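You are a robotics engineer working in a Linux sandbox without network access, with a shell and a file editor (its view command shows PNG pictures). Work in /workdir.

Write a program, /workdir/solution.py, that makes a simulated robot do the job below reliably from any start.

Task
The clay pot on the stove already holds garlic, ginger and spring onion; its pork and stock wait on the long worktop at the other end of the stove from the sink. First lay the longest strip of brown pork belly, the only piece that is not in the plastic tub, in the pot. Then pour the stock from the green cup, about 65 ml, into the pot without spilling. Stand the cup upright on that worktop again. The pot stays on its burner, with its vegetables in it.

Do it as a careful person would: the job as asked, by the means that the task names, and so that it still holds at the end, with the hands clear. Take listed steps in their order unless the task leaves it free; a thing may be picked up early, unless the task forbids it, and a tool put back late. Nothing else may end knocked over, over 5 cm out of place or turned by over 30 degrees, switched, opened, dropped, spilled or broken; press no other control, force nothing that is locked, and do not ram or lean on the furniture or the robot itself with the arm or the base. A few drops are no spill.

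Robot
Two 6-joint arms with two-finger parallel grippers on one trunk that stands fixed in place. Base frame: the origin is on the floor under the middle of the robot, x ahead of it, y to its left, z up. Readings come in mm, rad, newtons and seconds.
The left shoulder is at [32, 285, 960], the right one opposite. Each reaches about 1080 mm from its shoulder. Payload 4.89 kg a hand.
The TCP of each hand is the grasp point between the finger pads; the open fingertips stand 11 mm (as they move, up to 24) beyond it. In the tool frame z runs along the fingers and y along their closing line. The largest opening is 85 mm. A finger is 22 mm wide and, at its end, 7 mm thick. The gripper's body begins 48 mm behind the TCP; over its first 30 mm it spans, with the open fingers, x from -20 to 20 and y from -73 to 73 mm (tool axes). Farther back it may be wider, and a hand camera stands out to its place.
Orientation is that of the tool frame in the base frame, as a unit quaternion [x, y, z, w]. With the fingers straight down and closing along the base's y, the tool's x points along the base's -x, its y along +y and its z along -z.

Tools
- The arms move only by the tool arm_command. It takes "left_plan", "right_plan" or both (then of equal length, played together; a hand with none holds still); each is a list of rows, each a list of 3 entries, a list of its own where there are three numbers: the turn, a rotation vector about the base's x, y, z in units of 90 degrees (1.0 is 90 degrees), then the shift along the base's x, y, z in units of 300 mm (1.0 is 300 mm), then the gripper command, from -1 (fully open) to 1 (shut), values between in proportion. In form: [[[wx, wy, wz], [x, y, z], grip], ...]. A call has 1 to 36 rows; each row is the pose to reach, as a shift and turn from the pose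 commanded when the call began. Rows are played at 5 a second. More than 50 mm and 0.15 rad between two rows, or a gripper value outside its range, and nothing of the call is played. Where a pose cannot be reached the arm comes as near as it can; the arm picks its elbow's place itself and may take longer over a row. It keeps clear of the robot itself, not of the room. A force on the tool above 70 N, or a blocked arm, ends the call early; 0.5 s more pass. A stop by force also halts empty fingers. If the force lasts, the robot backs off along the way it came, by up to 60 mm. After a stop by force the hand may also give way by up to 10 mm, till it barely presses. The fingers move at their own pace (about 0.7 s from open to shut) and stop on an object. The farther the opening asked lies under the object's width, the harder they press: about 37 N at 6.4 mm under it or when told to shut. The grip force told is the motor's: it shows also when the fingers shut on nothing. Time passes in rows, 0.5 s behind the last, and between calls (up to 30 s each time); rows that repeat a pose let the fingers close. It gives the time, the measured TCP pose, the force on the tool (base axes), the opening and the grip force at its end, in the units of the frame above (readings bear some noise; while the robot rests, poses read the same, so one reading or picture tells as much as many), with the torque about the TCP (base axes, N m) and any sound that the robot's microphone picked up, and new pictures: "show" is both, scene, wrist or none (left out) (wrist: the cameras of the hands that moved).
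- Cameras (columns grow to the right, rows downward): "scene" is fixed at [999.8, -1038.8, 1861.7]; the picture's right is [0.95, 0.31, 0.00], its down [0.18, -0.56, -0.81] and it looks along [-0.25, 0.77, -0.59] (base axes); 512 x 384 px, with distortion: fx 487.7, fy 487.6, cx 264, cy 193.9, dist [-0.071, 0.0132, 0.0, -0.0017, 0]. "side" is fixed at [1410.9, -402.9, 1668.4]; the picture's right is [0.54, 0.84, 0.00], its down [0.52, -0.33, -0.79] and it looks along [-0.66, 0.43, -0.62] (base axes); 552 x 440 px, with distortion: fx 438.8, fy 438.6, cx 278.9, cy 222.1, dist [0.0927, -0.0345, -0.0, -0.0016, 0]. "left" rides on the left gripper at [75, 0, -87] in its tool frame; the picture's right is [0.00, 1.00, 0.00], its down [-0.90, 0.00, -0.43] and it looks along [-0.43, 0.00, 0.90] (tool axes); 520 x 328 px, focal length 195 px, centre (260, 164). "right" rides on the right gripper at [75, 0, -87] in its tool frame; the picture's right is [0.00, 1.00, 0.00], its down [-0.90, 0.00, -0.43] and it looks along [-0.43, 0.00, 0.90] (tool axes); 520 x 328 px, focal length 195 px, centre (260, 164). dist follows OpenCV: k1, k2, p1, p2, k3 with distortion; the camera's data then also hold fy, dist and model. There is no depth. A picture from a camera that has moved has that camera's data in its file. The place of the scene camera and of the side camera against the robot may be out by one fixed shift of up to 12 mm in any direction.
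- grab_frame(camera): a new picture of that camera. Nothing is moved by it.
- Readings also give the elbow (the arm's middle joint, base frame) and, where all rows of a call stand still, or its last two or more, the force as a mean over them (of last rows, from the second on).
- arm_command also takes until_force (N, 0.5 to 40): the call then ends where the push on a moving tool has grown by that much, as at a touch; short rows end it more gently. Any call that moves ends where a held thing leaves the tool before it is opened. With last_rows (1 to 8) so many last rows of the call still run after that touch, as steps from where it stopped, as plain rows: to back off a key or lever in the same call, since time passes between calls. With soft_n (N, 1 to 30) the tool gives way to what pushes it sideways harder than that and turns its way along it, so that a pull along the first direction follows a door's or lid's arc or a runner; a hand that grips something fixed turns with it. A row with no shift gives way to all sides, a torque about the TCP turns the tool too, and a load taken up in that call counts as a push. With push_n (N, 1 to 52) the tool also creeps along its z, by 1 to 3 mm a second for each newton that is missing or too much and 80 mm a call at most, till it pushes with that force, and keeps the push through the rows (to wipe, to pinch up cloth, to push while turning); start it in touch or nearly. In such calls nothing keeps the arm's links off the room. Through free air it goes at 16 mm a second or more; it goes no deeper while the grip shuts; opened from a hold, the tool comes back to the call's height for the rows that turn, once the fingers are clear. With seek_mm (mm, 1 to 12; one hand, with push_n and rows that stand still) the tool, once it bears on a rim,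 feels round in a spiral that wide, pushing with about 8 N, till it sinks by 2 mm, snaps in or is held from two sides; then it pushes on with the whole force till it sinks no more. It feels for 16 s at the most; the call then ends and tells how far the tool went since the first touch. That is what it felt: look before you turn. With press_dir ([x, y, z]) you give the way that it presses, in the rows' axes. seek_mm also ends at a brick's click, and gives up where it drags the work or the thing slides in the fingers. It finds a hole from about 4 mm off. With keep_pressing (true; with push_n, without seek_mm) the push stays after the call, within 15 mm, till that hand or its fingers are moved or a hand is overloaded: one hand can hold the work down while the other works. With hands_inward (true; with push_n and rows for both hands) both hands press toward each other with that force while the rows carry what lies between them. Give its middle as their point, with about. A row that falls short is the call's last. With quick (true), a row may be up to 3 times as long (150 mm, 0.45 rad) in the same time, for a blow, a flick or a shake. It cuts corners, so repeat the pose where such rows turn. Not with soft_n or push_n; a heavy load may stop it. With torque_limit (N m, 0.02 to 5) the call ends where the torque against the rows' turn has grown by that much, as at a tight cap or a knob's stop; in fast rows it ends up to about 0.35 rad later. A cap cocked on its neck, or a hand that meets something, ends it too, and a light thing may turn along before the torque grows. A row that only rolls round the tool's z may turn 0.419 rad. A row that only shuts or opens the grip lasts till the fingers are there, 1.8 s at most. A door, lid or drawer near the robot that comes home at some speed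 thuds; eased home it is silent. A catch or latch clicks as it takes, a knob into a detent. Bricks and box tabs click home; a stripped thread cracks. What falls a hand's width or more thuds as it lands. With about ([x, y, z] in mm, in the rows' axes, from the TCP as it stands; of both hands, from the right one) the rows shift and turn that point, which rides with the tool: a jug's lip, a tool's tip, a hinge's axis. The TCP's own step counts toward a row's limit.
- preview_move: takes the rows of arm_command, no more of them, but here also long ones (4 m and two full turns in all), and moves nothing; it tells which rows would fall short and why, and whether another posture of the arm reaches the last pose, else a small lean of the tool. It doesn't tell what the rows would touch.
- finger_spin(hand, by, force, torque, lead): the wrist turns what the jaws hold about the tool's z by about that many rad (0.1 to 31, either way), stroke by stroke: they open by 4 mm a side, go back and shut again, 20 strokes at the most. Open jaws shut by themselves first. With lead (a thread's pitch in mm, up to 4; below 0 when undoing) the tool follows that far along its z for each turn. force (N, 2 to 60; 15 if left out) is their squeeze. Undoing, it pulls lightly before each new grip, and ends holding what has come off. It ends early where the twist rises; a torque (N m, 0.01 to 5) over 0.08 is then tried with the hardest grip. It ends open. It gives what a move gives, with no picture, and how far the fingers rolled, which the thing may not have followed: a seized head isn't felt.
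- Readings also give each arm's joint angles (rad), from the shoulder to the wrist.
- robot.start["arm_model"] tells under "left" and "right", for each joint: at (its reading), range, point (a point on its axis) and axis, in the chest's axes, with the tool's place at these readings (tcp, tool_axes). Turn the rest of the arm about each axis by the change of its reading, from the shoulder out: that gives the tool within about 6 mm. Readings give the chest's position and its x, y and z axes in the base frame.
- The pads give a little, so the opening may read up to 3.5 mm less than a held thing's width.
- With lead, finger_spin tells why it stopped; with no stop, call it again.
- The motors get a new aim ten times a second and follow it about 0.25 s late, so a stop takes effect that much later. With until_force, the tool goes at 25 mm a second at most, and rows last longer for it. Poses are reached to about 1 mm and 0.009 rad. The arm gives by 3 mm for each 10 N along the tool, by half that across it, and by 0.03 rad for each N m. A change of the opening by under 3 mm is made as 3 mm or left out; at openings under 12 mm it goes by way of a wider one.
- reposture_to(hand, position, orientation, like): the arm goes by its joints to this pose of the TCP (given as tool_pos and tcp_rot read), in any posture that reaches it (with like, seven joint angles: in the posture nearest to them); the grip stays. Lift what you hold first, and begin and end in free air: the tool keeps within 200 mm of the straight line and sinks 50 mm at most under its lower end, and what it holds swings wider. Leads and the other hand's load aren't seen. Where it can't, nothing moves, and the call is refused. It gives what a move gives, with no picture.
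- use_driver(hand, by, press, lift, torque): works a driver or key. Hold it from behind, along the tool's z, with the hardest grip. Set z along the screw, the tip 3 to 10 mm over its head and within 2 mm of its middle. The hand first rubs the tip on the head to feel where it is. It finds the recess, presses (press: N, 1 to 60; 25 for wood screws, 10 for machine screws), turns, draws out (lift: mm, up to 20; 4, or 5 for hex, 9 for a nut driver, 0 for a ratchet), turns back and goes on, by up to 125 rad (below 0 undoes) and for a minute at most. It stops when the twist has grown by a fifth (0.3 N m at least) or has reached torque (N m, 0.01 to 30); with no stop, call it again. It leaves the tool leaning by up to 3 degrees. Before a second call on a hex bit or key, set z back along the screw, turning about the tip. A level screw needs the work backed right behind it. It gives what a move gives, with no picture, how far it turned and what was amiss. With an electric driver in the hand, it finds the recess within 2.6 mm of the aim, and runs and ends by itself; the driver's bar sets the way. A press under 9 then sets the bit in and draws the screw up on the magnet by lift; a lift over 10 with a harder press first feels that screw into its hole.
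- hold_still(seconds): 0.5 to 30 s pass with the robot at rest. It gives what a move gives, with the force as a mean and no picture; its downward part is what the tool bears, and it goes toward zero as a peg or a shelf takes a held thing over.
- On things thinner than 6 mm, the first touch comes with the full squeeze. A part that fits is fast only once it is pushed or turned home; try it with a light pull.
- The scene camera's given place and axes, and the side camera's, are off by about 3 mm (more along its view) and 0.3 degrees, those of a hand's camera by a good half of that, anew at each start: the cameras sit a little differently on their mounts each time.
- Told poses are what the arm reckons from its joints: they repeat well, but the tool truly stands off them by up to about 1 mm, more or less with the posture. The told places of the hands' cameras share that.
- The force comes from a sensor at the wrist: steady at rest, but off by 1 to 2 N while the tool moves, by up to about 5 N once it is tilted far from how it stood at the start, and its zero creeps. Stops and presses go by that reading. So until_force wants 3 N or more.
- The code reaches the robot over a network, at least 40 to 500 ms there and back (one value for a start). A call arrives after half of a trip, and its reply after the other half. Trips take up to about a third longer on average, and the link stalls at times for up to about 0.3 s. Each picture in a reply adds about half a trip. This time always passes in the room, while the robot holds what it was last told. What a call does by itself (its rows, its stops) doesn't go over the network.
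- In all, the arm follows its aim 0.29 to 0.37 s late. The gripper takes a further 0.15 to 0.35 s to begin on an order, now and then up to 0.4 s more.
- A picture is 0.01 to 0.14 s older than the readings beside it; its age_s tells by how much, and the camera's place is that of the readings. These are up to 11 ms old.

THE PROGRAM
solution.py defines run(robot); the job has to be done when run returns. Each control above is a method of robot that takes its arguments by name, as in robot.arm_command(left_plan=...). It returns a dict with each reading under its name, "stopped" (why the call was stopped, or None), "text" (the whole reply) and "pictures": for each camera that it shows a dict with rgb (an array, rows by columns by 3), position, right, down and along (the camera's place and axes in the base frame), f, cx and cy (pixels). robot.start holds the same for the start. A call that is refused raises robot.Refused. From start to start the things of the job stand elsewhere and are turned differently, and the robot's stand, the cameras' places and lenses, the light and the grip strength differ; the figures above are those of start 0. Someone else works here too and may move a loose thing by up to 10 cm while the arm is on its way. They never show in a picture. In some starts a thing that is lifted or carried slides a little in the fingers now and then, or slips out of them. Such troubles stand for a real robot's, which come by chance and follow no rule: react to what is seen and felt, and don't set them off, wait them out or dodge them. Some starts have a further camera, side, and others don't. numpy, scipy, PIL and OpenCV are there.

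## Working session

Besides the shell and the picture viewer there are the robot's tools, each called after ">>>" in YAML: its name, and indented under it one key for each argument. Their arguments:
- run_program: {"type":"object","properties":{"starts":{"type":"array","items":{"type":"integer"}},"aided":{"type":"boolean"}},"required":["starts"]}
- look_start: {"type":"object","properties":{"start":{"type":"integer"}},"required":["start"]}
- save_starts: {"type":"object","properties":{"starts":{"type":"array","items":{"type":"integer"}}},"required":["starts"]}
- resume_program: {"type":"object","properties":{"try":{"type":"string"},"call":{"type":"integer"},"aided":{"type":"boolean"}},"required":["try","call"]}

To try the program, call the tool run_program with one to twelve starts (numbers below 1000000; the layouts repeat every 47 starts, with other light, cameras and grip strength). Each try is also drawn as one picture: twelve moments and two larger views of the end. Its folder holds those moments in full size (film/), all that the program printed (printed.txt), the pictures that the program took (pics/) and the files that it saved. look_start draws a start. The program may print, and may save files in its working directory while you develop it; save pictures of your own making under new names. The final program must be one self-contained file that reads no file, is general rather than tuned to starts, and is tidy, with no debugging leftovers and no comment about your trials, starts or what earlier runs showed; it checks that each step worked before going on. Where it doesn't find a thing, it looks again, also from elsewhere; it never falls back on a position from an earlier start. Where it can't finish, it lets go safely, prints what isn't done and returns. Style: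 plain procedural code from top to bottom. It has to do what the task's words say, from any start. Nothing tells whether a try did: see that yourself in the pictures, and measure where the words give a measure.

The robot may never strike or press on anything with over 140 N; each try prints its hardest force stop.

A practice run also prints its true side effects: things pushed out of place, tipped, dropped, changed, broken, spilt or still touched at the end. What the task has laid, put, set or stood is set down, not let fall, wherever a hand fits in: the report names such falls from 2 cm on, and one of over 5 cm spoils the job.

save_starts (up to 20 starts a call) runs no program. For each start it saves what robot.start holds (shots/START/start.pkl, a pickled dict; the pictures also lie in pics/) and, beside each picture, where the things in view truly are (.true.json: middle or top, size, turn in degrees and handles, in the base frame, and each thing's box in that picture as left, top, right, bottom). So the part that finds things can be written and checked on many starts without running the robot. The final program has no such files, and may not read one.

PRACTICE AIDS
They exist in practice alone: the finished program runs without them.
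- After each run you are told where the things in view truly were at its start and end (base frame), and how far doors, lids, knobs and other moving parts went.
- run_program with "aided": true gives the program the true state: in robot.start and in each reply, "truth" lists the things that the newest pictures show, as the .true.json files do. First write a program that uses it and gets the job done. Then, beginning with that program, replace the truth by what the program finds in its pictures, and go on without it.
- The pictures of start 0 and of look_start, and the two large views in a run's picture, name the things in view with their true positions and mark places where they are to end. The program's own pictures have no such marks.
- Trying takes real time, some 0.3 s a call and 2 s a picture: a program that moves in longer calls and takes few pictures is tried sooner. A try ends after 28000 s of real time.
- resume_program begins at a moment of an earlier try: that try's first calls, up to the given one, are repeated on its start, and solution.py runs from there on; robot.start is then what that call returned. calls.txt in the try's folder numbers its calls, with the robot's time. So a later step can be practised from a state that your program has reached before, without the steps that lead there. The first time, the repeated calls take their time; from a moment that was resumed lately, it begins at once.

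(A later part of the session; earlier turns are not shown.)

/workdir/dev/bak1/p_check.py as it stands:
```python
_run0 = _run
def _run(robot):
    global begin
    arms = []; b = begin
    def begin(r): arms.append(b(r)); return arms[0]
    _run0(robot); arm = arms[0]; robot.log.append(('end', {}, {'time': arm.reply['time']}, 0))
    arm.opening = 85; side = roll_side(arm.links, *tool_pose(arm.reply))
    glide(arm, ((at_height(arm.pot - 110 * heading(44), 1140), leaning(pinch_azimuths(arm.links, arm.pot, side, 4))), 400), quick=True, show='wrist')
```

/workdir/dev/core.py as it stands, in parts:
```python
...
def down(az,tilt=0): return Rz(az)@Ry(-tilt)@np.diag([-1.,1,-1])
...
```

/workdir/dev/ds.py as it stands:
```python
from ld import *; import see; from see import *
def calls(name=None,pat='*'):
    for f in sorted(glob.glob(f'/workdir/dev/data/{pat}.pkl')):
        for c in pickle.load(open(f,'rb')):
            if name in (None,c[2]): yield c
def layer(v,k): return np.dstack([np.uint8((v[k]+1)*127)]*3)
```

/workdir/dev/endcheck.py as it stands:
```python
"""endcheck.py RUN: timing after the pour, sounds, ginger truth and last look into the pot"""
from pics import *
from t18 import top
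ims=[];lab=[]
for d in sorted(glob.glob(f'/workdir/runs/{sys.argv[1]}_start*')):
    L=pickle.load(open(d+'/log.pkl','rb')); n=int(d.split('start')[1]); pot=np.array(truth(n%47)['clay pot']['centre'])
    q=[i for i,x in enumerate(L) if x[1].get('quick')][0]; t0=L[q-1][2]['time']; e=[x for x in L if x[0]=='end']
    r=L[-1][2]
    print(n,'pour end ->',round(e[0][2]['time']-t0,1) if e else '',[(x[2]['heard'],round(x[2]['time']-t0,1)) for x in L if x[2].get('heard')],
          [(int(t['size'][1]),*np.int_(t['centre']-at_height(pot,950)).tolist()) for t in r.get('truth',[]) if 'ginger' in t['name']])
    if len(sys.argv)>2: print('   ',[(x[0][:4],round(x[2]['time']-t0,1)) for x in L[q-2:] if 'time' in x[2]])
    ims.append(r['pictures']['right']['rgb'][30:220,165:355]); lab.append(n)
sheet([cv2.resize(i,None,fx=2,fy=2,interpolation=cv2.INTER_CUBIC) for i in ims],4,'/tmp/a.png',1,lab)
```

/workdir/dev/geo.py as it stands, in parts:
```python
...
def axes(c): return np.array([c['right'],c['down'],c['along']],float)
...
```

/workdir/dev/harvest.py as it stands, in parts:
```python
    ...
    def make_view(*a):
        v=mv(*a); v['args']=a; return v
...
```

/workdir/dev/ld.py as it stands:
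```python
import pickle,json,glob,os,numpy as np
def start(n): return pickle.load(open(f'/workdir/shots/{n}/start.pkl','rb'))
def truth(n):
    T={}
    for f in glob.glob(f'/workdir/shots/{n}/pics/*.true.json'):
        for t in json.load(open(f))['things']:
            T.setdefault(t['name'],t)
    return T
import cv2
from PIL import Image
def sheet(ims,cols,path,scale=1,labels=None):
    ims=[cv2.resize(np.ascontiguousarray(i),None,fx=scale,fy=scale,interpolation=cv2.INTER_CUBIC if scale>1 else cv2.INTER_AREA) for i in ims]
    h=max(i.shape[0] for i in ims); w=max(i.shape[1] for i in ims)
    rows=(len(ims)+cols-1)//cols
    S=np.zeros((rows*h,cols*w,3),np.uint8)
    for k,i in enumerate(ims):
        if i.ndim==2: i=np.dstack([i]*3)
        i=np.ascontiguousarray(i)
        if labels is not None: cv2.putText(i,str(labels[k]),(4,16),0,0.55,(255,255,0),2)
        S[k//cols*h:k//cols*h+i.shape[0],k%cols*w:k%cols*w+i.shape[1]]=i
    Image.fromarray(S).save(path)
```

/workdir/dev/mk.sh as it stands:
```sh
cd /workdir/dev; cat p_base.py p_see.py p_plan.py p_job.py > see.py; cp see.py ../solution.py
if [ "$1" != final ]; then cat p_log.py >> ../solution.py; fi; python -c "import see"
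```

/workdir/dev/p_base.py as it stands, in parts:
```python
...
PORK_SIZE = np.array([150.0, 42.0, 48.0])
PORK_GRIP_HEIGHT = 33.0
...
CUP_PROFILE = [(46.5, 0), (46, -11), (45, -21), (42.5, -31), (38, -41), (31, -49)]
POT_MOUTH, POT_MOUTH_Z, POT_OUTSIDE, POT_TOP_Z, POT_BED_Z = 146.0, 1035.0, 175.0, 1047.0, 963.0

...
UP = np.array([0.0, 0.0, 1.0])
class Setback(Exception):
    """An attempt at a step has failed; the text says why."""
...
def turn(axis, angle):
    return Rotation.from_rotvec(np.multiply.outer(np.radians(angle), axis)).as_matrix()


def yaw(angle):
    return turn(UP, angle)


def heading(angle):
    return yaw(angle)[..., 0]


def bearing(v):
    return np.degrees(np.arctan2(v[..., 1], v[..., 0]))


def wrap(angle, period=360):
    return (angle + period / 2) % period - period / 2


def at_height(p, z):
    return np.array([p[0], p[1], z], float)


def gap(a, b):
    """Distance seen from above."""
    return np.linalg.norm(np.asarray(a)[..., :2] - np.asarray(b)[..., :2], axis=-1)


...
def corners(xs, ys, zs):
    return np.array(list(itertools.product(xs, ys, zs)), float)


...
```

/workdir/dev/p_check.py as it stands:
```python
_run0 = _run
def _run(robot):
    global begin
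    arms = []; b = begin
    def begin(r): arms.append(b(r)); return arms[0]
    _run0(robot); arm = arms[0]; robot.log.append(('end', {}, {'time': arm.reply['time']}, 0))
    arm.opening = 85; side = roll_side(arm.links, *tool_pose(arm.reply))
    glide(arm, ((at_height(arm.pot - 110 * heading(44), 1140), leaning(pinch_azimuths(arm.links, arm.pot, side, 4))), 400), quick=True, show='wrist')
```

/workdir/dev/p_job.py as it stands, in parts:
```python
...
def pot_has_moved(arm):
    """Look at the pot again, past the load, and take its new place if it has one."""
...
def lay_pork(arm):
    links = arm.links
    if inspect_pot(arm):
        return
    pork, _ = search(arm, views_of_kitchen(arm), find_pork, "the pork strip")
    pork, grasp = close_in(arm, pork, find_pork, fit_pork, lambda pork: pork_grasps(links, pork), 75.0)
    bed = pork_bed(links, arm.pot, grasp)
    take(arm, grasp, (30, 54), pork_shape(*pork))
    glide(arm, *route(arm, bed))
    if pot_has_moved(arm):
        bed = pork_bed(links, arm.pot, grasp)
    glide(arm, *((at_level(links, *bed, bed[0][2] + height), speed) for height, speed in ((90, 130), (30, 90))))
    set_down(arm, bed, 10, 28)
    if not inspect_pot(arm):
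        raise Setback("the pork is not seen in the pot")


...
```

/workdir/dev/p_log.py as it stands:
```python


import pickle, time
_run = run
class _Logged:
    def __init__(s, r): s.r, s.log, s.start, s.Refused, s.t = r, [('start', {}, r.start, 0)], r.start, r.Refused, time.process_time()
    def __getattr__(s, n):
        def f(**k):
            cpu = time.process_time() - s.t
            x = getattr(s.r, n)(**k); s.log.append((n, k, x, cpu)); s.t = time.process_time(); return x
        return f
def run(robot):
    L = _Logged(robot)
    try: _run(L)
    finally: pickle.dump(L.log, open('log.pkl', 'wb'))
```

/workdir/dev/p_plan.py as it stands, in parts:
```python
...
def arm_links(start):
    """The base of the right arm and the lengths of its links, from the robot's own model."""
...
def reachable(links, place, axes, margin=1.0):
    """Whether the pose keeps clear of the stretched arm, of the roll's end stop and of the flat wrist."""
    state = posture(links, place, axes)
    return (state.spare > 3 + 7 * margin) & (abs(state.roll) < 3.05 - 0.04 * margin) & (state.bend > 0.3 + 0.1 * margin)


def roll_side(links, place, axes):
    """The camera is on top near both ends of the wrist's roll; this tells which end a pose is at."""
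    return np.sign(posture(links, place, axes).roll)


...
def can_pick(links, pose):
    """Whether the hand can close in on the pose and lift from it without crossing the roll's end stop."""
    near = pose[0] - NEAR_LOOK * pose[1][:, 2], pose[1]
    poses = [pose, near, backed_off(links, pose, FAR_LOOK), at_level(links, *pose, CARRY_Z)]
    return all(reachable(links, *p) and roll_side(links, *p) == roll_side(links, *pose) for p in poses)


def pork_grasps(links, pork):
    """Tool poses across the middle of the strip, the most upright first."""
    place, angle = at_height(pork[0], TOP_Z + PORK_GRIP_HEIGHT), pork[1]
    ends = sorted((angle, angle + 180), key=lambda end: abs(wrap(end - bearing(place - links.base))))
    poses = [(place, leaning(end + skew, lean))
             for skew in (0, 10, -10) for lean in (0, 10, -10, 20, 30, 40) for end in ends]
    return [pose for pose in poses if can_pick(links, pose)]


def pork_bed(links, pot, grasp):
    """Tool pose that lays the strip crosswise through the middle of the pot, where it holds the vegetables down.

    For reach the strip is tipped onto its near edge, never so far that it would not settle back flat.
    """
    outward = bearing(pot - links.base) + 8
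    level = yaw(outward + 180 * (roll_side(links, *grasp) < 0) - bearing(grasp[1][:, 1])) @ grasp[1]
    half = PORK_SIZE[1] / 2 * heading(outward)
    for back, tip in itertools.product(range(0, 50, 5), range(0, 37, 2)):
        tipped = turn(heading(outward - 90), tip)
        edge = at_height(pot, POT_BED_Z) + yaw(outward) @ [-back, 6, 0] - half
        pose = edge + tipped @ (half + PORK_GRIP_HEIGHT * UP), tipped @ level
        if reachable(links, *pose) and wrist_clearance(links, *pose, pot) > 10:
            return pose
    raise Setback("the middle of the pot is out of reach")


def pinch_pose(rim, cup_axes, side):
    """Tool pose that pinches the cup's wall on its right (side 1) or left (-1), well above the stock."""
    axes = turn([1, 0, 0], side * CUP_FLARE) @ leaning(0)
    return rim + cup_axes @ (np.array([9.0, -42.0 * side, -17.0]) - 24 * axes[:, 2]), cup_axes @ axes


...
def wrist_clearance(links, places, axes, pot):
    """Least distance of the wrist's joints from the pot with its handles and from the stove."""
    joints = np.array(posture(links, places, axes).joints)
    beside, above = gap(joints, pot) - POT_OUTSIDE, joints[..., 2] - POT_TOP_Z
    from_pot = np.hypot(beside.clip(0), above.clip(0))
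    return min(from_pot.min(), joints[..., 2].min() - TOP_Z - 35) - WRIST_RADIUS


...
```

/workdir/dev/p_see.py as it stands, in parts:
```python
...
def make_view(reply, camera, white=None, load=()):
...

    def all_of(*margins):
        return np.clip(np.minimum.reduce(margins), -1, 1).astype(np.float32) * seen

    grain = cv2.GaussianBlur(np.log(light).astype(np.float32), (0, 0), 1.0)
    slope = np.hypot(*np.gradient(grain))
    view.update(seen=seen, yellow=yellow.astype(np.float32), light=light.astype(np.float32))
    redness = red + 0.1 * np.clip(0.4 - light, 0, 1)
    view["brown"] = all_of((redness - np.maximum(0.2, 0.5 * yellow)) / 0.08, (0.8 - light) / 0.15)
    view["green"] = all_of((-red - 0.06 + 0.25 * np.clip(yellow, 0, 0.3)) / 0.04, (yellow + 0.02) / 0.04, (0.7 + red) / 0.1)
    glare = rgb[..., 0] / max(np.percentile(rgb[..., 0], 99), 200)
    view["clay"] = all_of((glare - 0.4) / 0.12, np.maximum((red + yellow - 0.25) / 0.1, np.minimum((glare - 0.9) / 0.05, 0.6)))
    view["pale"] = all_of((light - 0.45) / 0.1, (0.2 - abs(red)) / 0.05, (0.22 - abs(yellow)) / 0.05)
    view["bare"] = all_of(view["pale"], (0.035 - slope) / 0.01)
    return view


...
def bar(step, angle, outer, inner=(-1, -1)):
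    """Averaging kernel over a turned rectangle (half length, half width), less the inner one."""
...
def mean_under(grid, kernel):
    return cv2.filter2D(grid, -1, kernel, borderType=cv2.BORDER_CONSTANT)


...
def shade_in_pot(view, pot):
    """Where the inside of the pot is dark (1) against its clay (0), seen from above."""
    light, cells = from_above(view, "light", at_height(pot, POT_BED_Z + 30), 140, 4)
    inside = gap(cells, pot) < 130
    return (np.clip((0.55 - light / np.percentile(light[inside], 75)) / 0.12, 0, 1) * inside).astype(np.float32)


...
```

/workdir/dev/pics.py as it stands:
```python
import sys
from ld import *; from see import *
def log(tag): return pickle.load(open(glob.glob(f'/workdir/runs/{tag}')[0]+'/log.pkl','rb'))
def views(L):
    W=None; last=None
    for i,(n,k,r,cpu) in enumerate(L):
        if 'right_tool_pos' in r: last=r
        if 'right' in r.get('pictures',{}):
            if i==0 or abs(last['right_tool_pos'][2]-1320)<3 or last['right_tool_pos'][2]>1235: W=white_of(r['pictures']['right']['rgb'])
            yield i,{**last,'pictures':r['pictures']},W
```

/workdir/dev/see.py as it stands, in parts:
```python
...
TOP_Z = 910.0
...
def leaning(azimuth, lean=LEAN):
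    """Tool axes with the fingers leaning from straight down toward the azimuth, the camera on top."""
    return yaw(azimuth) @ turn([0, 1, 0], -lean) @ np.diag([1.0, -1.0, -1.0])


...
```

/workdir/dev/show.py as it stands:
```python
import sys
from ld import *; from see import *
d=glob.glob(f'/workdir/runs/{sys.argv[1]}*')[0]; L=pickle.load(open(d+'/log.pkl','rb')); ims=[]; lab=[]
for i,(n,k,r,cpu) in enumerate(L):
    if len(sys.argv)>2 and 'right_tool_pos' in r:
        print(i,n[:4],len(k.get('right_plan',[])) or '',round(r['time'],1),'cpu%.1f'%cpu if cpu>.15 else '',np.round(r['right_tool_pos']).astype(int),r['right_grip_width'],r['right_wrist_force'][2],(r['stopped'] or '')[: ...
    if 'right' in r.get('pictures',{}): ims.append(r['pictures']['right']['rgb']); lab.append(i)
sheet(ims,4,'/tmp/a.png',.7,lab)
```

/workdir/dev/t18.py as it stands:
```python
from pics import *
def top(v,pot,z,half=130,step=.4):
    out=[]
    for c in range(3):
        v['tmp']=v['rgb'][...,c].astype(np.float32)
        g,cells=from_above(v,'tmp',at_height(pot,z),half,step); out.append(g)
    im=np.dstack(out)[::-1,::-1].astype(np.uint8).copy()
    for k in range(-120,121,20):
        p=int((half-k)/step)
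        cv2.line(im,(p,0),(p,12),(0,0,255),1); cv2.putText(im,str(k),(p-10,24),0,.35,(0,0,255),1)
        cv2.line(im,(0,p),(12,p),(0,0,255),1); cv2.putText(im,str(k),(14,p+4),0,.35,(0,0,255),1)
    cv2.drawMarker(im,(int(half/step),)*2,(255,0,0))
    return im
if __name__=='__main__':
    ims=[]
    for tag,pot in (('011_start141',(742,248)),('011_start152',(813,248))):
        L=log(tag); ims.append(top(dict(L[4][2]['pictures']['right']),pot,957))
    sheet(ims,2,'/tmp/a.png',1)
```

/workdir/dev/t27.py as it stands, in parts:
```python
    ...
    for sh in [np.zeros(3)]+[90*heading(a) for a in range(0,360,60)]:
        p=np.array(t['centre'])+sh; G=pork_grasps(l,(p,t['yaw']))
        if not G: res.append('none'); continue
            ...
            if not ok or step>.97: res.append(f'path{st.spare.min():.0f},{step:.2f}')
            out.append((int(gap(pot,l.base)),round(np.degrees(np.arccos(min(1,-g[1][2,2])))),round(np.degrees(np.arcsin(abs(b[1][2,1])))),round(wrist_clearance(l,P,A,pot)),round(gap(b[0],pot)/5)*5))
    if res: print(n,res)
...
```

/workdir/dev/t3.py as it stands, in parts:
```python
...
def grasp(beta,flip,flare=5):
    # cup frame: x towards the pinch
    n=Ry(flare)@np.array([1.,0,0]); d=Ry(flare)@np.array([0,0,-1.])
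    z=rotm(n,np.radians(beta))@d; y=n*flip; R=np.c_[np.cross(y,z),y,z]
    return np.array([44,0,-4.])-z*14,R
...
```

View /tmp/a.png

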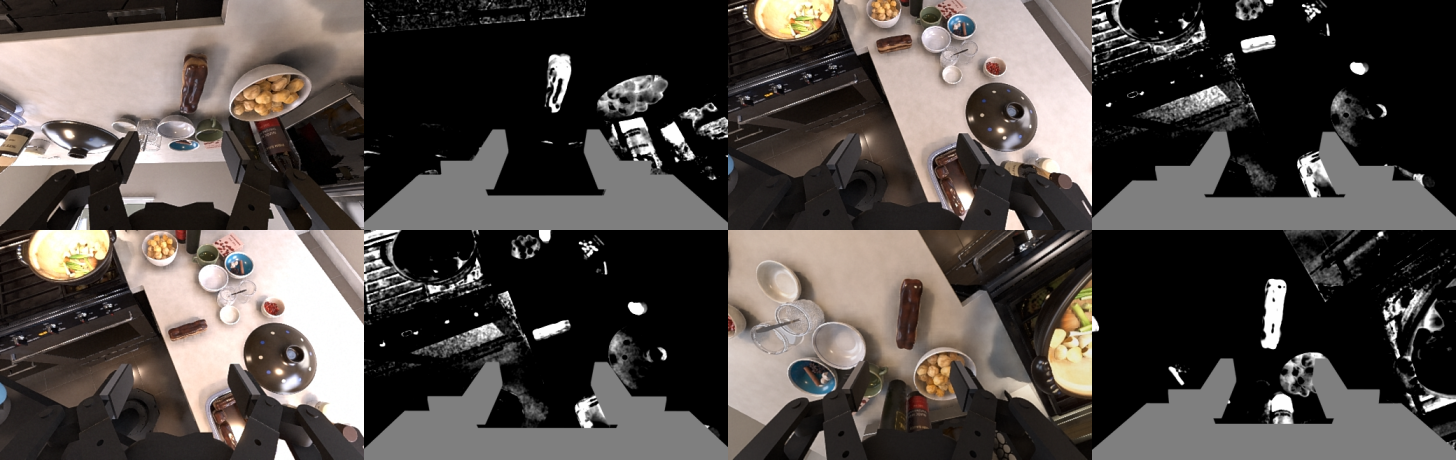

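```bash
cd /workdir/dev && python - <<'EOF'
s=open('p_see.py').read()
s=s.replace('0.5 * yellow','0.6 * yellow')
open('p_see.py','w').write(s)
s=open('p_base.py').read()
s=s.replace('''POT_MOUTH, POT_MOUTH_Z''','''POT_PROFILE = [(105, 960), (125, 994), (135, 1016), (150, 1030)]
POT_MOUTH, POT_MOUTH_Z''',1)
open('p_base.py','w').write(s)
s=open('p_plan.py').read()
a=s.index('def pork_bed'); b=s.index('def pinch_pose')
s=s[:a]+'''def knuckles_fit(place, axes, pot):
    """Whether the widest part of the gripper stays off the inside of the pot."""
    knuckles = place + corners((-14, 14), (-68, 68), (-77,)) @ axes.T
    radii, heights = zip(*POT_PROFILE)
    return (gap(knuckles, pot) < np.interp(knuckles[:, 2], heights, radii)).all()


def pork_bed(links, pot, grasp):
    """Tool pose that lays the strip through the middle of the pot, if possible crosswise, on the vegetables.

    For reach the strip is tipped onto its near edge, never so far that it would not settle back flat.
    """
    side = roll_side(links, *grasp)
    for swing, back, tip in itertools.product(range(0, 76, 15), range(0, 31, 5), range(0, 37, 2)):
        across = bearing(pot - links.base) + 8 - side * swing
        level = yaw(across + 180 * (side < 0) - bearing(grasp[1][:, 1])) @ grasp[1]
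        half, tipped = PORK_SIZE[1] / 2 * heading(across), turn(heading(across - 90), tip)
        edge = at_height(pot, POT_BED_Z) + yaw(across) @ [-back, 6, 0] - half
        pose = edge + tipped @ (half + PORK_GRIP_HEIGHT * UP), tipped @ level
        if reachable(links, *pose) and knuckles_fit(*pose, pot) and wrist_clearance(links, *pose, pot) > 10:
            return pose
    raise Setback("the middle of the pot is out of reach")


'''+s[b:]
open('p_plan.py','w').write(s)
EOF
sh mk.sh; sed -i 's/round(gap(b\[0\],pot)\/5)\*5))/round(gap(b[0],pot)\/5)*5,round(wrap(bearing(b[1][:,1])-52,180)\/15)*15))/' t27.py; time python t27.py; python - <<'EOF'
from pics import *
l=arm_links(start(0)); T=truth(5); pot=np.array(T['clay pot']['centre']); t=T['long pork belly strip']
for g in pork_grasps(l,(np.array(t['centre']),t['yaw']))[:1]+pork_grasps(l,(np.array(truth(10)['long pork belly strip']['centre']),60))[:1]:
  for d in (-10,-5,0,3,6,10,15,30):
    p=pot+d*heading(44)
    try:
        b=pork_bed(l,p,g); print(d,round(gap(b[0],p)),round(np.degrees(np.arcsin(abs(b[1][2,1])))),round(wrap(bearing(b[1][:,1])-52,180)))
    except Setback: print(d,'none')
EOF
```

```text
1 ['nobed', 'nobed']
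19 ['nobed']
28 ['nobed']
36 ['none', 'none']
46 ['nobed']
[((954, 0, 18, 71, 15, 0), 129), ((954, 10, 16, 70, 10, 0), 8), ((954, 10, 20, 68, 15, 0), 3), ((956, 0, 18, 71, 15, 0), 37), ((956, 10, 16, 70, 10, 0), 2), ((956, 10, 20, 68, 15, 0), 3), ((1004, 0, 28, 62, 20, 0), 295), ((1004, 10, 28, 60, 20, 0), 4), ((1004, 10, 30, 58, 20, 0), 9), ((1005, 0, 28, 62, 20, 0), 28), ((1006, 0, 28, 62, 20, 0), 28), ((1054, 0, 36, 52, 40, 0), 86), ((1054, 10, 36, 50, 35, -15), 4), ((1054, 10, 36, 50, 35, 0), 3), ((1054, 20, 36, 40, 25, 15), 1), ((1054, 20, 36, 45, 25, 15), 2), ((1054, 30, 32, 24, 30, 15), 1), ((1054, 30, 32, 41, 30, 15), 4), ((1054, 40, 16, 40, 30, 45), 2)]
-10 29 36 0
-5 34 36 0
0 39 36 0
3 39 36 0
6 none
10 none
15 none
30 none
-10 29 36 0
-5 34 36 0
0 39 36 0
3 39 36 0
6 none
10 none
15 none
30 none
real	0m15.093s
user	0m15.183s
sys	0m0.058s
```

```bash
cd /workdir/dev && python - <<'EOF'
s=open('p_plan.py').read()
a=s.index('def pork_grasps'); b=s.index('def pinch_pose')
s=s[:a]+'''def knuckles_fit(places, axes, pot):
    """Whether the widest part of the gripper stays off the inside of the pot."""
    knuckles = np.array([places + axes @ corner for corner in corners((-14, 14), (-68, 68), (-77,))])
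    radii, heights = zip(*POT_PROFILE)
    return (gap(knuckles, pot) < np.interp(knuckles[..., 2], heights, radii)).all(0)


def pork_bed(links, pot, grasp):
    """Tool pose that lays the strip through the middle of the pot, or None.

    If it can, it lies crosswise, where it holds the vegetables down. For reach it is tipped onto its near edge,
    never so far that it would not settle back flat.
    """
    side, half = roll_side(links, *grasp), PORK_SIZE[1] / 2
    swing, back, tip = corners(range(0, 76, 15), range(0, 31, 5), range(0, 37, 2)).T
    across, tipped = yaw(bearing(pot - links.base) + 8 - side * swing), turn([0, -1, 0], tip)
    edge = at_height(pot, POT_BED_Z) - (back + half)[:, None] * across[..., 0] + 6 * across[..., 1]
    places = edge + across @ tipped @ [half, 0, PORK_GRIP_HEIGHT]
    axes = across @ tipped @ yaw(180 * (side < 0) - bearing(grasp[1][:, 1])) @ grasp[1]
    fits = reachable(links, places, axes) & knuckles_fit(places, axes, pot)
    return next((pose for pose in zip(places[fits], axes[fits]) if wrist_clearance(links, *pose, pot) > 10), None)


def pork_grasps(links, pork, pot):
    """Tool poses across the middle of the strip with which it can be laid in the pot, the most upright first."""
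    place, angle = at_height(pork[0], TOP_Z + PORK_GRIP_HEIGHT), pork[1]
    ends = sorted((angle, angle + 180), key=lambda end: abs(wrap(end - bearing(place - links.base))))
    poses = [(place, leaning(end + skew, lean))
             for skew in (0, 10, -10) for lean in (0, 10, -10, 20, 30, 40) for end in ends]
    return [pose for pose in poses if can_pick(links, pose) and pork_bed(links, pot, pose)]


'''+s[b:]
open('p_plan.py','w').write(s)
s=open('p_job.py').read()
s=s.replace('lambda pork: pork_grasps(links, pork), 75.0)','lambda pork: pork_grasps(links, pork, arm.pot), 75.0)')
s=s.replace('''    if pot_has_moved(arm):
        bed = pork_bed(links, arm.pot, grasp)
''','''    if pot_has_moved(arm):
        raise Setback("the pot has been moved")
''')
open('p_job.py','w').write(s)
EOF
sh mk.sh; sed -i "s/pork_grasps(l,(p,t\['yaw'\]))/pork_grasps(l,(p,t['yaw']),pot)/; s/res=\[\]/pot=pot+5*heading(44); res=[]/" t27.py; time python t27.py
```

```text
36 ['none', 'none']
[((959, 0, 18, 71, 15, 0), 129), ((959, 10, 18, 69, 15, 0), 8), ((959, 10, 20, 68, 15, 0), 3), ((961, 0, 18, 71, 15, 0), 37), ((961, 10, 18, 69, 15, 0), 2), ((961, 10, 20, 68, 15, 0), 3), ((1009, 0, 30, 60, 20, 0), 295), ((1009, 10, 28, 60, 20, 0), 4), ((1009, 10, 30, 58, 20, 0), 9), ((1010, 0, 30, 60, 20, 0), 28), ((1011, 0, 30, 60, 20, 0), 28), ((1059, 10, 36, 50, 40, -15), 46), ((1059, 10, 36, 50, 40, 0), 43), ((1059, 20, 36, 44, 30, 15), 1), ((1059, 20, 36, 45, 30, 15), 2), ((1059, 20, 36, 45, 35, -30), 9), ((1059, 30, 32, 28, 25, 30), 1), ((1059, 30, 32, 41, 25, 30), 4), ((1059, 40, 16, 40, 40, 45), 2)]
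real	0m29.356s
user	0m29.183s
sys	0m0.064s
```

```bash
cd /workdir/dev; python - <<'EOF'
s=open('endcheck.py').read()
s=s.replace("    q=[i for i,x in enumerate(L) if x[1].get('quick')][0]; t0","    q=[i for i,x in enumerate(L) if x[1].get('quick')]\n    if len(q)<2: print(n,'no pour'); continue\n    q=q[0]; t0")
open('endcheck.py','w').write(s)
s=open('p_check.py').read()
s=s.replace("    arm.opening = 85;","    if not any(x[1].get('quick') for x in robot.log): return\n    arm.opening = 85;")
open('p_check.py','w').write(s)
EOF
python endcheck.py 021; cat see.py p_log.py p_check.py > ../solution.py
```

```text
141 pour end -> 9.6 [] [(36, -73, -9, 3), (43, 34, -68, 20), (49, -73, 59, 14)]
152 pour end -> 9.5 [] [(36, 0, -49, 5), (49, -73, 54, 13), (43, 58, -49, 19)]
36 no pour
4 no pour
5 pour end -> 10.3 [] [(36, -57, -28, 5), (49, -69, 33, 5)]
8 pour end -> 10.9 [] [(36, -17, -30, 6), (43, 53, -44, 20), (49, -72, 53, 13)]
```

View /tmp/a.png

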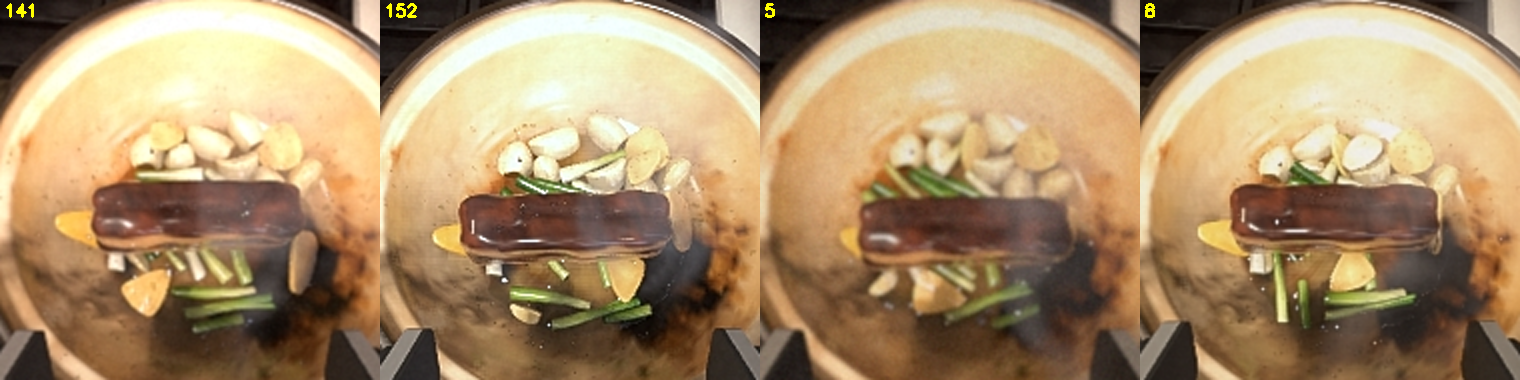

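```bash
cd /workdir/dev && sed -i 's/+ 6 \* across\[\.\.\., 1\]/+ 3 * across[..., 1]/' p_plan.py && sh mk.sh && cat see.py p_log.py p_check.py > ../solution.py
```

```text
(no output)
```

>>> run_program:
  starts: [4,36,14,40,31,41]
  aided: true

```text
start 4: the program ran to its end; ended at 127 s after 56 calls; force stops 0; side effects: none; picture: runs/022_start4/film.png
truly, at the start (base frame, mm): long pork belly strip middle [676.0, -230.0, 934.0], turned -48.0 degrees; clay pot middle [778.0, 283.0, 993.0], turned -135.0 degrees; green cup middle [1008.0, -171.0, 935.0], turned 127.0 degrees; worktop top [651.0, -665.0, 910.0], turned -135.0 degrees; oven dial middle [474.0, 322.0, 866.0], turned to 0.0 degrees (shut 0.0, open 270.0); rear right burner knob middle [571.0, 225.0, 866.0], turned to 0.0 degrees (shut 0.0, open 270.0); ginger slice middle [706.0, 336.0, 963.0], turned -146.0 degrees; rear left burner knob middle [378.0, 419.0, 866.0], turned to 0.0 degrees (shut 0.0, open 270.0); garlic clove middle [707.0, 291.0, 954.0], turned 156.0 degrees; spring onion piece middle [719.0, 323.0, 959.0], turned 50.0 degrees; ginger slice middle [721.0, 269.0, 952.0], turned -135.0 degrees
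truly, at the end (base frame, mm): long pork belly strip middle [780.0, 290.0, 980.0], turned -46.0 degrees; clay pot middle [778.0, 283.0, 993.0], turned -135.0 degrees; green cup middle [817.0, -80.0, 935.0], turned 134.0 degrees; worktop top [651.0, -665.0, 910.0], turned -135.0 degrees; ginger slice middle [713.0, 227.0, 956.0], turned 89.0 degrees; garlic clove middle [707.0, 256.0, 958.0], turned -4.0 degrees; spring onion piece middle [749.0, 239.0, 960.0], turned 129.0 degrees; spring onion piece middle [747.0, 229.0, 953.0], turned -44.0 degrees; spring onion piece middle [769.0, 270.0, 959.0], turned 138.0 degrees; ginger slice middle [705.0, 315.0, 965.0], turned 165.0 degrees; spring onion piece middle [751.0, 284.0, 953.0], turned 85.0 degrees; spring onion piece middle [729.0, 299.0, 953.0], turned 78.0 degrees; spring onion piece middle [762.0, 281.0, 952.0], turned 88.0 degrees; ginger slice middle [794.0, 209.0, 955.0], turned 152.0 degrees; spring onion piece middle [782.0, 259.0, 953.0], turned 59.0 degrees; spring onion piece middle [717.0, 331.0, 955.0], turned 63.0 degrees
truly, parts that move: oven dial turns from 0 (shut) to 270 (open) degrees: 0 at the start, 0 to 0 on the way, 0 at the end; rear right burner knob turns from 0 (shut) to 270 (open) degrees: 0 at the start, 0 to 0 on the way, 0 at the end; rear left burner knob turns from 0 (shut) to 270 (open) degrees: 0 at the start, 0 to 0 on the way, 0 at the end; front left burner knob turns from 0 (shut) to 270 (open) degrees: 0 at the start, 0 to 0 on the way, 0 at the end; cutlery drawer slides from 0 (shut) to 420 (open) mm: 0 at the start, 0 to 0 on the way, 0 at the end
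Setback: the load slipped out of the fingers
Done.

start 36: the program ran to its end; ended at 112 s after 46 calls; force stops 0; side effects: none; picture: runs/022_start36/film.png
truly, at the start (base frame, mm): long pork belly strip middle [876.0, -50.0, 934.0], turned 127.0 degrees; clay pot middle [813.0, 318.0, 993.0], turned -135.0 degrees; green cup middle [1044.0, -136.0, 935.0], turned 127.0 degrees; worktop top [686.0, -629.0, 910.0], turned -135.0 degrees; oven dial middle [510.0, 357.0, 866.0], turned to 0.0 degrees (shut 0.0, open 270.0)
truly, at the end (base frame, mm): long pork belly strip middle [791.0, 302.0, 980.0], turned 153.0 degrees; clay pot middle [813.0, 318.0, 993.0], turned -135.0 degrees; green cup middle [850.0, -48.0, 935.0], turned 138.0 degrees; worktop top [686.0, -629.0, 910.0], turned -135.0 degrees; ginger slice middle [751.0, 276.0, 953.0], turned 96.0 degrees; spring onion piece middle [788.0, 250.0, 957.0], turned -29.0 degrees; spring onion piece middle [768.0, 291.0, 954.0], turned 154.0 degrees; spring onion piece middle [798.0, 263.0, 954.0], turned -9.0 degrees; garlic clove middle [742.0, 320.0, 954.0], turned -156.0 degrees; spring onion piece middle [780.0, 332.0, 952.0], turned 97.0 degrees; spring onion piece middle [816.0, 296.0, 953.0], turned 61.0 degrees; spring onion piece middle [759.0, 353.0, 958.0], turned 89.0 degrees; spring onion piece middle [803.0, 324.0, 952.0], turned 82.0 degrees; spring onion piece middle [804.0, 340.0, 960.0], turned 117.0 degrees; spring onion piece middle [768.0, 356.0, 954.0], turned -84.0 degrees; spring onion piece middle [819.0, 335.0, 959.0], turned 121.0 degrees
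truly, parts that move: oven dial turns from 0 (shut) to 270 (open) degrees: 0 at the start, 0 to 0 on the way, 0 at the end; front left burner knob turns from 0 (shut) to 270 (open) degrees: 0 at the start, 0 to 0 on the way, 0 at the end; rear left burner knob turns from 0 (shut) to 270 (open) degrees: 0 at the start, 0 to 0 on the way, 0 at the end
Done.

start 14: the program ran to its end; ended at 94 s after 40 calls; force stops 0; side effects: none; picture: runs/022_start14/film.png
truly, at the start (base frame, mm): long pork belly strip middle [708.0, -200.0, 934.0], turned -177.0 degrees; clay pot middle [778.0, 212.0, 993.0], turned -135.0 degrees; green cup middle [1008.0, -242.0, 935.0], turned 127.0 degrees; worktop top [651.0, -735.0, 910.0], turned -135.0 degrees; ginger slice middle [706.0, 266.0, 963.0], turned -146.0 degrees; spring onion piece middle [719.0, 253.0, 959.0], turned 50.0 degrees; garlic clove middle [707.0, 221.0, 954.0], turned 156.0 degrees; oven dial middle [474.0, 251.0, 866.0], turned to 0.0 degrees (shut 0.0, open 270.0); spring onion piece middle [733.0, 251.0, 953.0], turned -86.0 degrees; ginger slice middle [721.0, 198.0, 952.0], turned -135.0 degrees; spring onion piece middle [741.0, 200.0, 956.0], turned 106.0 degrees; spring onion piece middle [744.0, 238.0, 952.0], turned 100.0 degrees; spring onion piece middle [735.0, 181.0, 955.0], turned -62.0 degrees; spring onion piece middle [752.0, 245.0, 952.0], turned 97.0 degrees; rear left burner knob middle [378.0, 348.0, 866.0], turned to 0.0 degrees (shut 0.0, open 270.0); spring onion piece middle [736.0, 166.0, 954.0], turned -68.0 degrees
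truly, at the end (base frame, mm): long pork belly strip middle [770.0, 216.0, 979.0], turned 135.0 degrees; clay pot middle [778.0, 212.0, 993.0], turned -135.0 degrees; green cup middle [818.0, -152.0, 935.0], turned 139.0 degrees; worktop top [651.0, -735.0, 910.0], turned -135.0 degrees; spring onion piece middle [725.0, 151.0, 954.0], turned -35.0 degrees; spring onion piece middle [744.0, 149.0, 958.0], turned -36.0 degrees; garlic clove middle [738.0, 175.0, 956.0], turned 26.0 degrees; ginger slice middle [709.0, 188.0, 954.0], turned 45.0 degrees; spring onion piece middle [768.0, 153.0, 955.0], turned 164.0 degrees; ginger slice middle [698.0, 225.0, 961.0], turned -39.0 degrees; spring onion piece middle [723.0, 226.0, 955.0], turned 96.0 degrees; spring onion piece middle [744.0, 224.0, 953.0], turned 96.0 degrees; spring onion piece middle [735.0, 231.0, 953.0], turned -88.0 degrees; spring onion piece middle [784.0, 190.0, 953.0], turned 60.0 degrees; spring onion piece middle [765.0, 225.0, 952.0], turned 75.0 degrees; spring onion piece middle [774.0, 219.0, 952.0], turned 78.0 degrees
truly, parts that move: oven dial turns from 0 (shut) to 270 (open) degrees: 0 at the start, 0 to 0 on the way, 0 at the end; rear left burner knob turns from 0 (shut) to 270 (open) degrees: 0 at the start, 0 to 0 on the way, 0 at the end; front left burner knob turns from 0 (shut) to 270 (open) degrees: 0 at the start, 0 to 0 on the way, 0 at the end
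Done.

start 40: the program ran to its end; ended at 113 s after 49 calls; force stops 0; side effects: none; picture: runs/022_start40/film.png
truly, at the start (base frame, mm): long pork belly strip middle [601.0, -237.0, 934.0], turned 8.0 degrees; clay pot middle [742.0, 248.0, 993.0], turned -135.0 degrees; green cup middle [973.0, -207.0, 935.0], turned 127.0 degrees; worktop top [615.0, -700.0, 910.0], turned -135.0 degrees; ginger slice middle [670.0, 301.0, 963.0], turned -146.0 degrees; garlic clove middle [672.0, 256.0, 954.0], turned 156.0 degrees; spring onion piece middle [684.0, 288.0, 959.0], turned 50.0 degrees; ginger slice middle [685.0, 234.0, 952.0], turned -135.0 degrees; spring onion piece middle [698.0, 287.0, 953.0], turned -86.0 degrees; spring onion piece middle [706.0, 236.0, 956.0], turned 106.0 degrees; spring onion piece middle [700.0, 216.0, 955.0], turned -62.0 degrees; spring onion piece middle [700.0, 201.0, 954.0], turned -68.0 degrees; spring onion piece middle [709.0, 274.0, 952.0], turned 100.0 degrees; spring onion piece middle [717.0, 281.0, 952.0], turned 97.0 degrees; spring onion piece middle [728.0, 268.0, 956.0], turned 91.0 degrees; spring onion piece middle [734.0, 255.0, 952.0], turned 77.0 degrees
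truly, at the end (base frame, mm): long pork belly strip middle [737.0, 252.0, 979.0], turned 143.0 degrees; clay pot middle [742.0, 248.0, 993.0], turned -135.0 degrees; green cup middle [789.0, -110.0, 935.0], turned 130.0 degrees; worktop top [615.0, -700.0, 910.0], turned -135.0 degrees; spring onion piece middle [704.0, 199.0, 956.0], turned -39.0 degrees; ginger slice middle [681.0, 227.0, 958.0], turned 26.0 degrees; spring onion piece middle [729.0, 168.0, 955.0], turned 175.0 degrees; spring onion piece middle [718.0, 208.0, 955.0], turned 106.0 degrees; garlic clove middle [660.0, 246.0, 955.0], turned 160.0 degrees; spring onion piece middle [748.0, 220.0, 953.0], turned 70.0 degrees; ginger slice middle [668.0, 276.0, 954.0], turned 139.0 degrees; spring onion piece middle [691.0, 277.0, 953.0], turned 71.0 degrees; spring onion piece middle [734.0, 258.0, 953.0], turned 73.0 degrees; ginger slice middle [777.0, 185.0, 956.0], turned -153.0 degrees; spring onion piece middle [706.0, 274.0, 953.0], turned -103.0 degrees; spring onion piece middle [743.0, 252.0, 952.0], turned 76.0 degrees
truly, parts that move: front left burner knob turns from 0 (shut) to 270 (open) degrees: 0 at the start, 0 to 0 on the way, 0 at the end; rear left burner knob turns from 0 (shut) to 270 (open) degrees: 0 at the start, 0 to 0 on the way, 0 at the end; cutlery drawer slides from 0 (shut) to 420 (open) mm: 0 at the start, 0 to 0 on the way, 0 at the end
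Done.

start 31: the program ran to its end; ended at 93 s after 41 calls; force stops 0; side effects: none; picture: runs/022_start31/film.png
truly, at the start (base frame, mm): long pork belly strip middle [768.0, -128.0, 934.0], turned 127.0 degrees; clay pot middle [742.0, 248.0, 993.0], turned -135.0 degrees; green cup middle [973.0, -207.0, 935.0], turned 127.0 degrees; worktop top [615.0, -700.0, 910.0], turned -135.0 degrees; ginger slice middle [670.0, 301.0, 963.0], turned -146.0 degrees; spring onion piece middle [684.0, 288.0, 959.0], turned 50.0 degrees; garlic clove middle [672.0, 256.0, 954.0], turned 156.0 degrees; spring onion piece middle [698.0, 287.0, 953.0], turned -86.0 degrees; ginger slice middle [685.0, 234.0, 952.0], turned -135.0 degrees; oven dial middle [439.0, 286.0, 866.0], turned to 0.0 degrees (shut 0.0, open 270.0); spring onion piece middle [706.0, 236.0, 956.0], turned 106.0 degrees; spring onion piece middle [709.0, 274.0, 952.0], turned 100.0 degrees; spring onion piece middle [700.0, 216.0, 955.0], turned -62.0 degrees; spring onion piece middle [717.0, 281.0, 952.0], turned 97.0 degrees; spring onion piece middle [700.0, 201.0, 954.0], turned -68.0 degrees; spring onion piece middle [728.0, 268.0, 956.0], turned 91.0 degrees
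truly, at the end (base frame, mm): long pork belly strip middle [736.0, 249.0, 981.0], turned 143.0 degrees; clay pot middle [742.0, 248.0, 993.0], turned -135.0 degrees; green cup middle [783.0, -115.0, 935.0], turned 132.0 degrees; ginger slice middle [694.0, 204.0, 953.0], turned -165.0 degrees; spring onion piece middle [712.0, 178.0, 953.0], turned 168.0 degrees; spring onion piece middle [700.0, 223.0, 954.0], turned 161.0 degrees; spring onion piece middle [742.0, 181.0, 955.0], turned -8.0 degrees; garlic clove middle [683.0, 258.0, 955.0], turned 116.0 degrees; spring onion piece middle [748.0, 223.0, 953.0], turned 62.0 degrees; spring onion piece middle [683.0, 287.0, 958.0], turned 56.0 degrees; spring onion piece middle [706.0, 277.0, 954.0], turned 84.0 degrees; ginger slice middle [668.0, 302.0, 964.0], turned -144.0 degrees; spring onion piece middle [731.0, 267.0, 953.0], turned 84.0 degrees; spring onion piece middle [740.0, 263.0, 952.0], turned 86.0 degrees; spring onion piece middle [696.0, 286.0, 954.0], turned -96.0 degrees; spring onion piece middle [717.0, 277.0, 954.0], turned 85.0 degrees
truly, parts that move: oven dial turns from 0 (shut) to 270 (open) degrees: 0 at the start, 0 to 0 on the way, 0 at the end; front left burner knob turns from 0 (shut) to 270 (open) degrees: 0 at the start, 0 to 0 on the way, 0 at the end; rear left burner knob turns from 0 (shut) to 270 (open) degrees: 0 at the start, 0 to 0 on the way, 0 at the end
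Done.

start 41: the program ran to its end; ended at 104 s after 39 calls; force stops 0; side effects: none; picture: runs/022_start41/film.png
truly, at the start (base frame, mm): long pork belly strip middle [750.0, -198.0, 934.0], turned -85.0 degrees; clay pot middle [813.0, 318.0, 993.0], turned -135.0 degrees; green cup middle [1044.0, -136.0, 935.0], turned 127.0 degrees; worktop top [686.0, -629.0, 910.0], turned -135.0 degrees
truly, at the end (base frame, mm): long pork belly strip middle [805.0, 310.0, 980.0], turned -37.0 degrees; clay pot middle [813.0, 318.0, 993.0], turned -135.0 degrees; green cup middle [849.0, -52.0, 935.0], turned 137.0 degrees; worktop top [686.0, -629.0, 910.0], turned -135.0 degrees; ginger slice middle [745.0, 299.0, 958.0], turned -123.0 degrees; spring onion piece middle [766.0, 290.0, 954.0], turned 82.0 degrees; spring onion piece middle [813.0, 238.0, 962.0], turned -171.0 degrees; spring onion piece middle [800.0, 253.0, 954.0], turned -18.0 degrees; garlic clove middle [754.0, 321.0, 953.0], turned 13.0 degrees; spring onion piece middle [748.0, 356.0, 958.0], turned 49.0 degrees; spring onion piece middle [779.0, 335.0, 952.0], turned 91.0 degrees; spring onion piece middle [820.0, 293.0, 953.0], turned 66.0 degrees; spring onion piece middle [802.0, 324.0, 952.0], turned 77.0 degrees; spring onion piece middle [801.0, 350.0, 960.0], turned 117.0 degrees; spring onion piece middle [819.0, 338.0, 959.0], turned 126.0 degrees; ginger slice middle [746.0, 379.0, 963.0], turned -156.0 degrees
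Done.
```

```bash
cd /workdir/dev; python endcheck.py 022
```

```text
14 pour end -> 9.6 [] [(49, -99, 17, 23), (36, -68, -24, 3)]
31 pour end -> 10.7 [] [(36, -48, -45, 4), (49, -74, 54, 14)]
36 pour end -> 9.6 [] [(36, -62, -42, 3)]
4 pour end -> 9.4 [] [(36, -65, -56, 6), (43, 18, -70, 19), (49, -73, 32, 15)]
40 pour end -> 10.5 [] [(36, -58, -19, 2), (49, -74, 28, 4), (43, 36, -64, 6)]
41 pour end -> 10.3 [] [(36, -68, -18, 4), (49, -67, 61, 13)]
```

View /tmp/a.png

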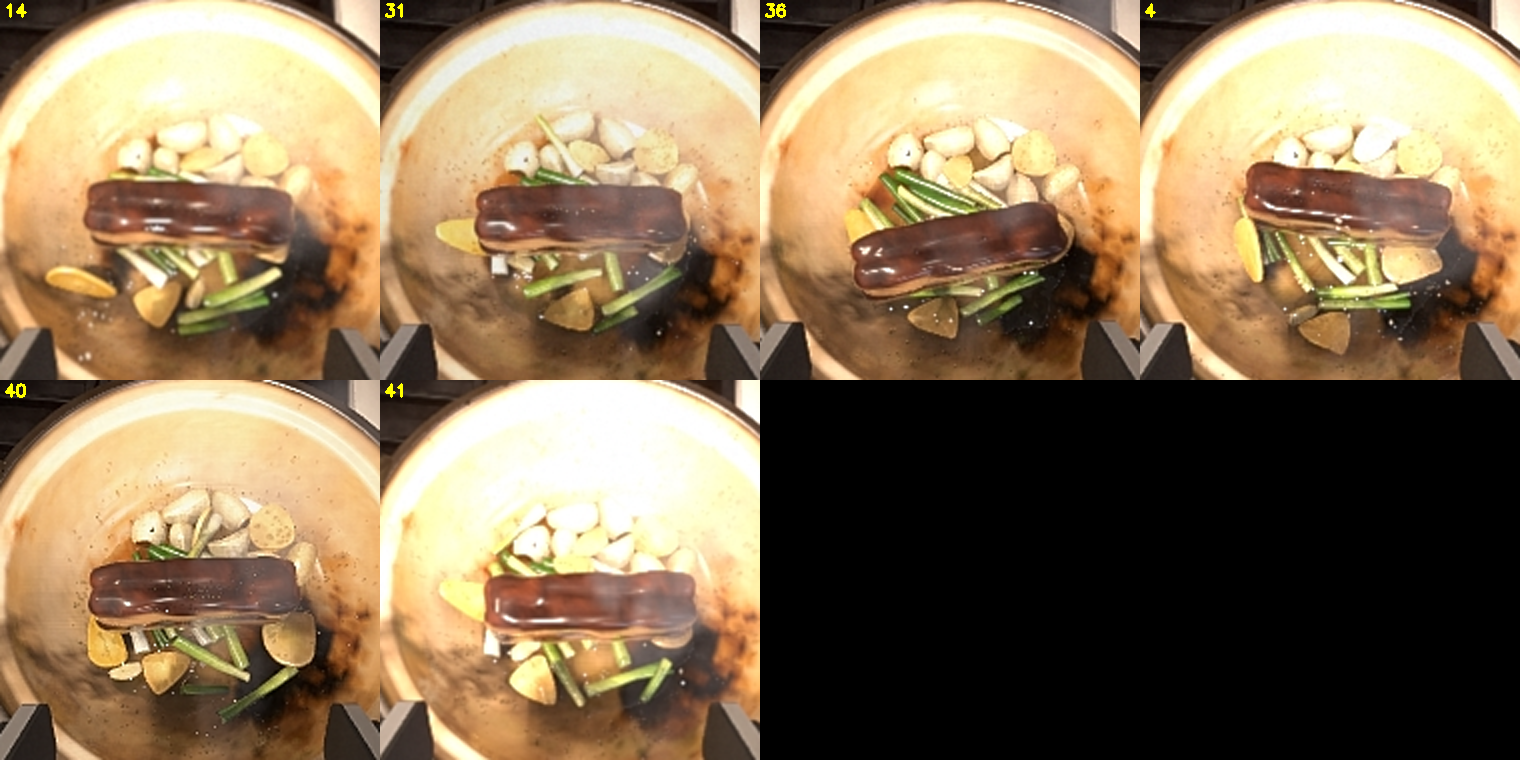

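```bash
cd /workdir/dev && python harvest.py; cat > t33.py <<'EOF'
from t20 import *
import collections
R=collections.defaultdict(list)
for c in calls('shade_in_pot'): R[c[0]].append(c)
def score(shade,before):
    new = shade * (1 - 0.7 * before); middle = slice(len(new) // 2 - 13, len(new) // 2 + 14)
    return max(mean_under(new, bar(4, angle, (68, 15)))[middle, middle].max() for angle in range(0, 180, 10))
for tag,C in R.items():
    if tag[:3] in('021','022','020','011','023','024'):
        S=[shade_in_pot(make_view(*c[3]),*c[4]) for c in C]
        print(tag[1:3],tag[9:],[round(float(score(s,S[0])),2) for s in S],end='; ')
EOF
python t33.py; python show.py 022_start4 v | sed -n 8,24p
```

```text
11 141 [0.19, 1.0]; 11 143 [0.16, 0.99]; 11 146 [0.18, 0.96]; 11 149 [0.16, 0.98]; 11 151 [0.16, 0.17, 0.17, 0.18, 0.17]; 11 152 [0.17, 0.95]; 11 155 [0.16, 0.16, 0.19, 0.98]; 11 160 [0.17, 0.96]; 11 169 [0.17, 0.2, 0.99]; 11 172 [0.18, 1.0]; 11 181 [0.17, 0.99]; 11 186 [0.17, 0.96]; 20 10 [0.16, 0.82]; 20 141 [0.19, 0.82]; 20 151 [0.16, 0.83]; 20 152 [0.17, 0.84]; 20 27 [0.16, 0.85]; 20 8 [0.16, 0.87]; 21 141 [0.19, 0.96]; 21 152 [0.16, 0.96]; 21 36 [0.17, 0.19, 0.18, 0.18, 0.19]; 21 4 [0.16, 0.17, 0.17, 0.21, 0.2]; 21 5 [0.17, 0.96]; 21 8 [0.16, 0.98]; 22 14 [0.16, 0.97]; 22 31 [0.16, 0.97]; 22 36 [0.16, 0.92]; 22 4 [0.16, 0.19, 0.97]; 22 40 [0.17, 0.95]; 22 41 [0.16, 0.98]; 10 arm_ 7 23.0 cpu0.2 [ 675 -232 1012] 75.2 -0.5 
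12 arm_ 5 25.1  [ 675 -231  998] 75.2 -0.4 
13 arm_ 13 28.5  [ 675 -230  943] 75.2 0.1 
15 arm_ 2 30.9  [ 675 -230  943] 39.0 0.0 
16 arm_ 27 33.1  [ 698 -223 1038] 0.0 -0.6 stopped in row 7 (right hand): the held thing left the tool;
17 hold  34.2  [ 698 -223 1038] 0.0 -0.6 
18 arm_ 8 36.6  [ 697 -223 1141] 0.0 -0.9 
19 arm_ 16 40.6  [ 670  183 1170] 85.1 -0.6 
21 arm_ 16 45.0  [ 507 -274 1320] 85.1 -1.1 
23 repo  48.8 cpu0.5 [ 682 -231 1143] 85.1 -0.4 
24 arm_ 4 50.4  [ 681 -230 1143] 75.2 -0.5 
26 arm_ 7 53.1 cpu0.2 [ 677 -235 1014] 75.2 -0.4 
28 arm_ 5 55.3  [ 677 -235  998] 75.2 0.2 
29 arm_ 13 58.7  [ 677 -235  943] 75.2 0.4 
31 arm_ 2 60.8  [ 677 -235  944] 39.0 0.6 
32 arm_ 27 67.0  [ 728  240 1139] 39.0 -2.9 
34 arm_ 9 69.9  [ 757  270 1032] 39.0 -3.0 
```

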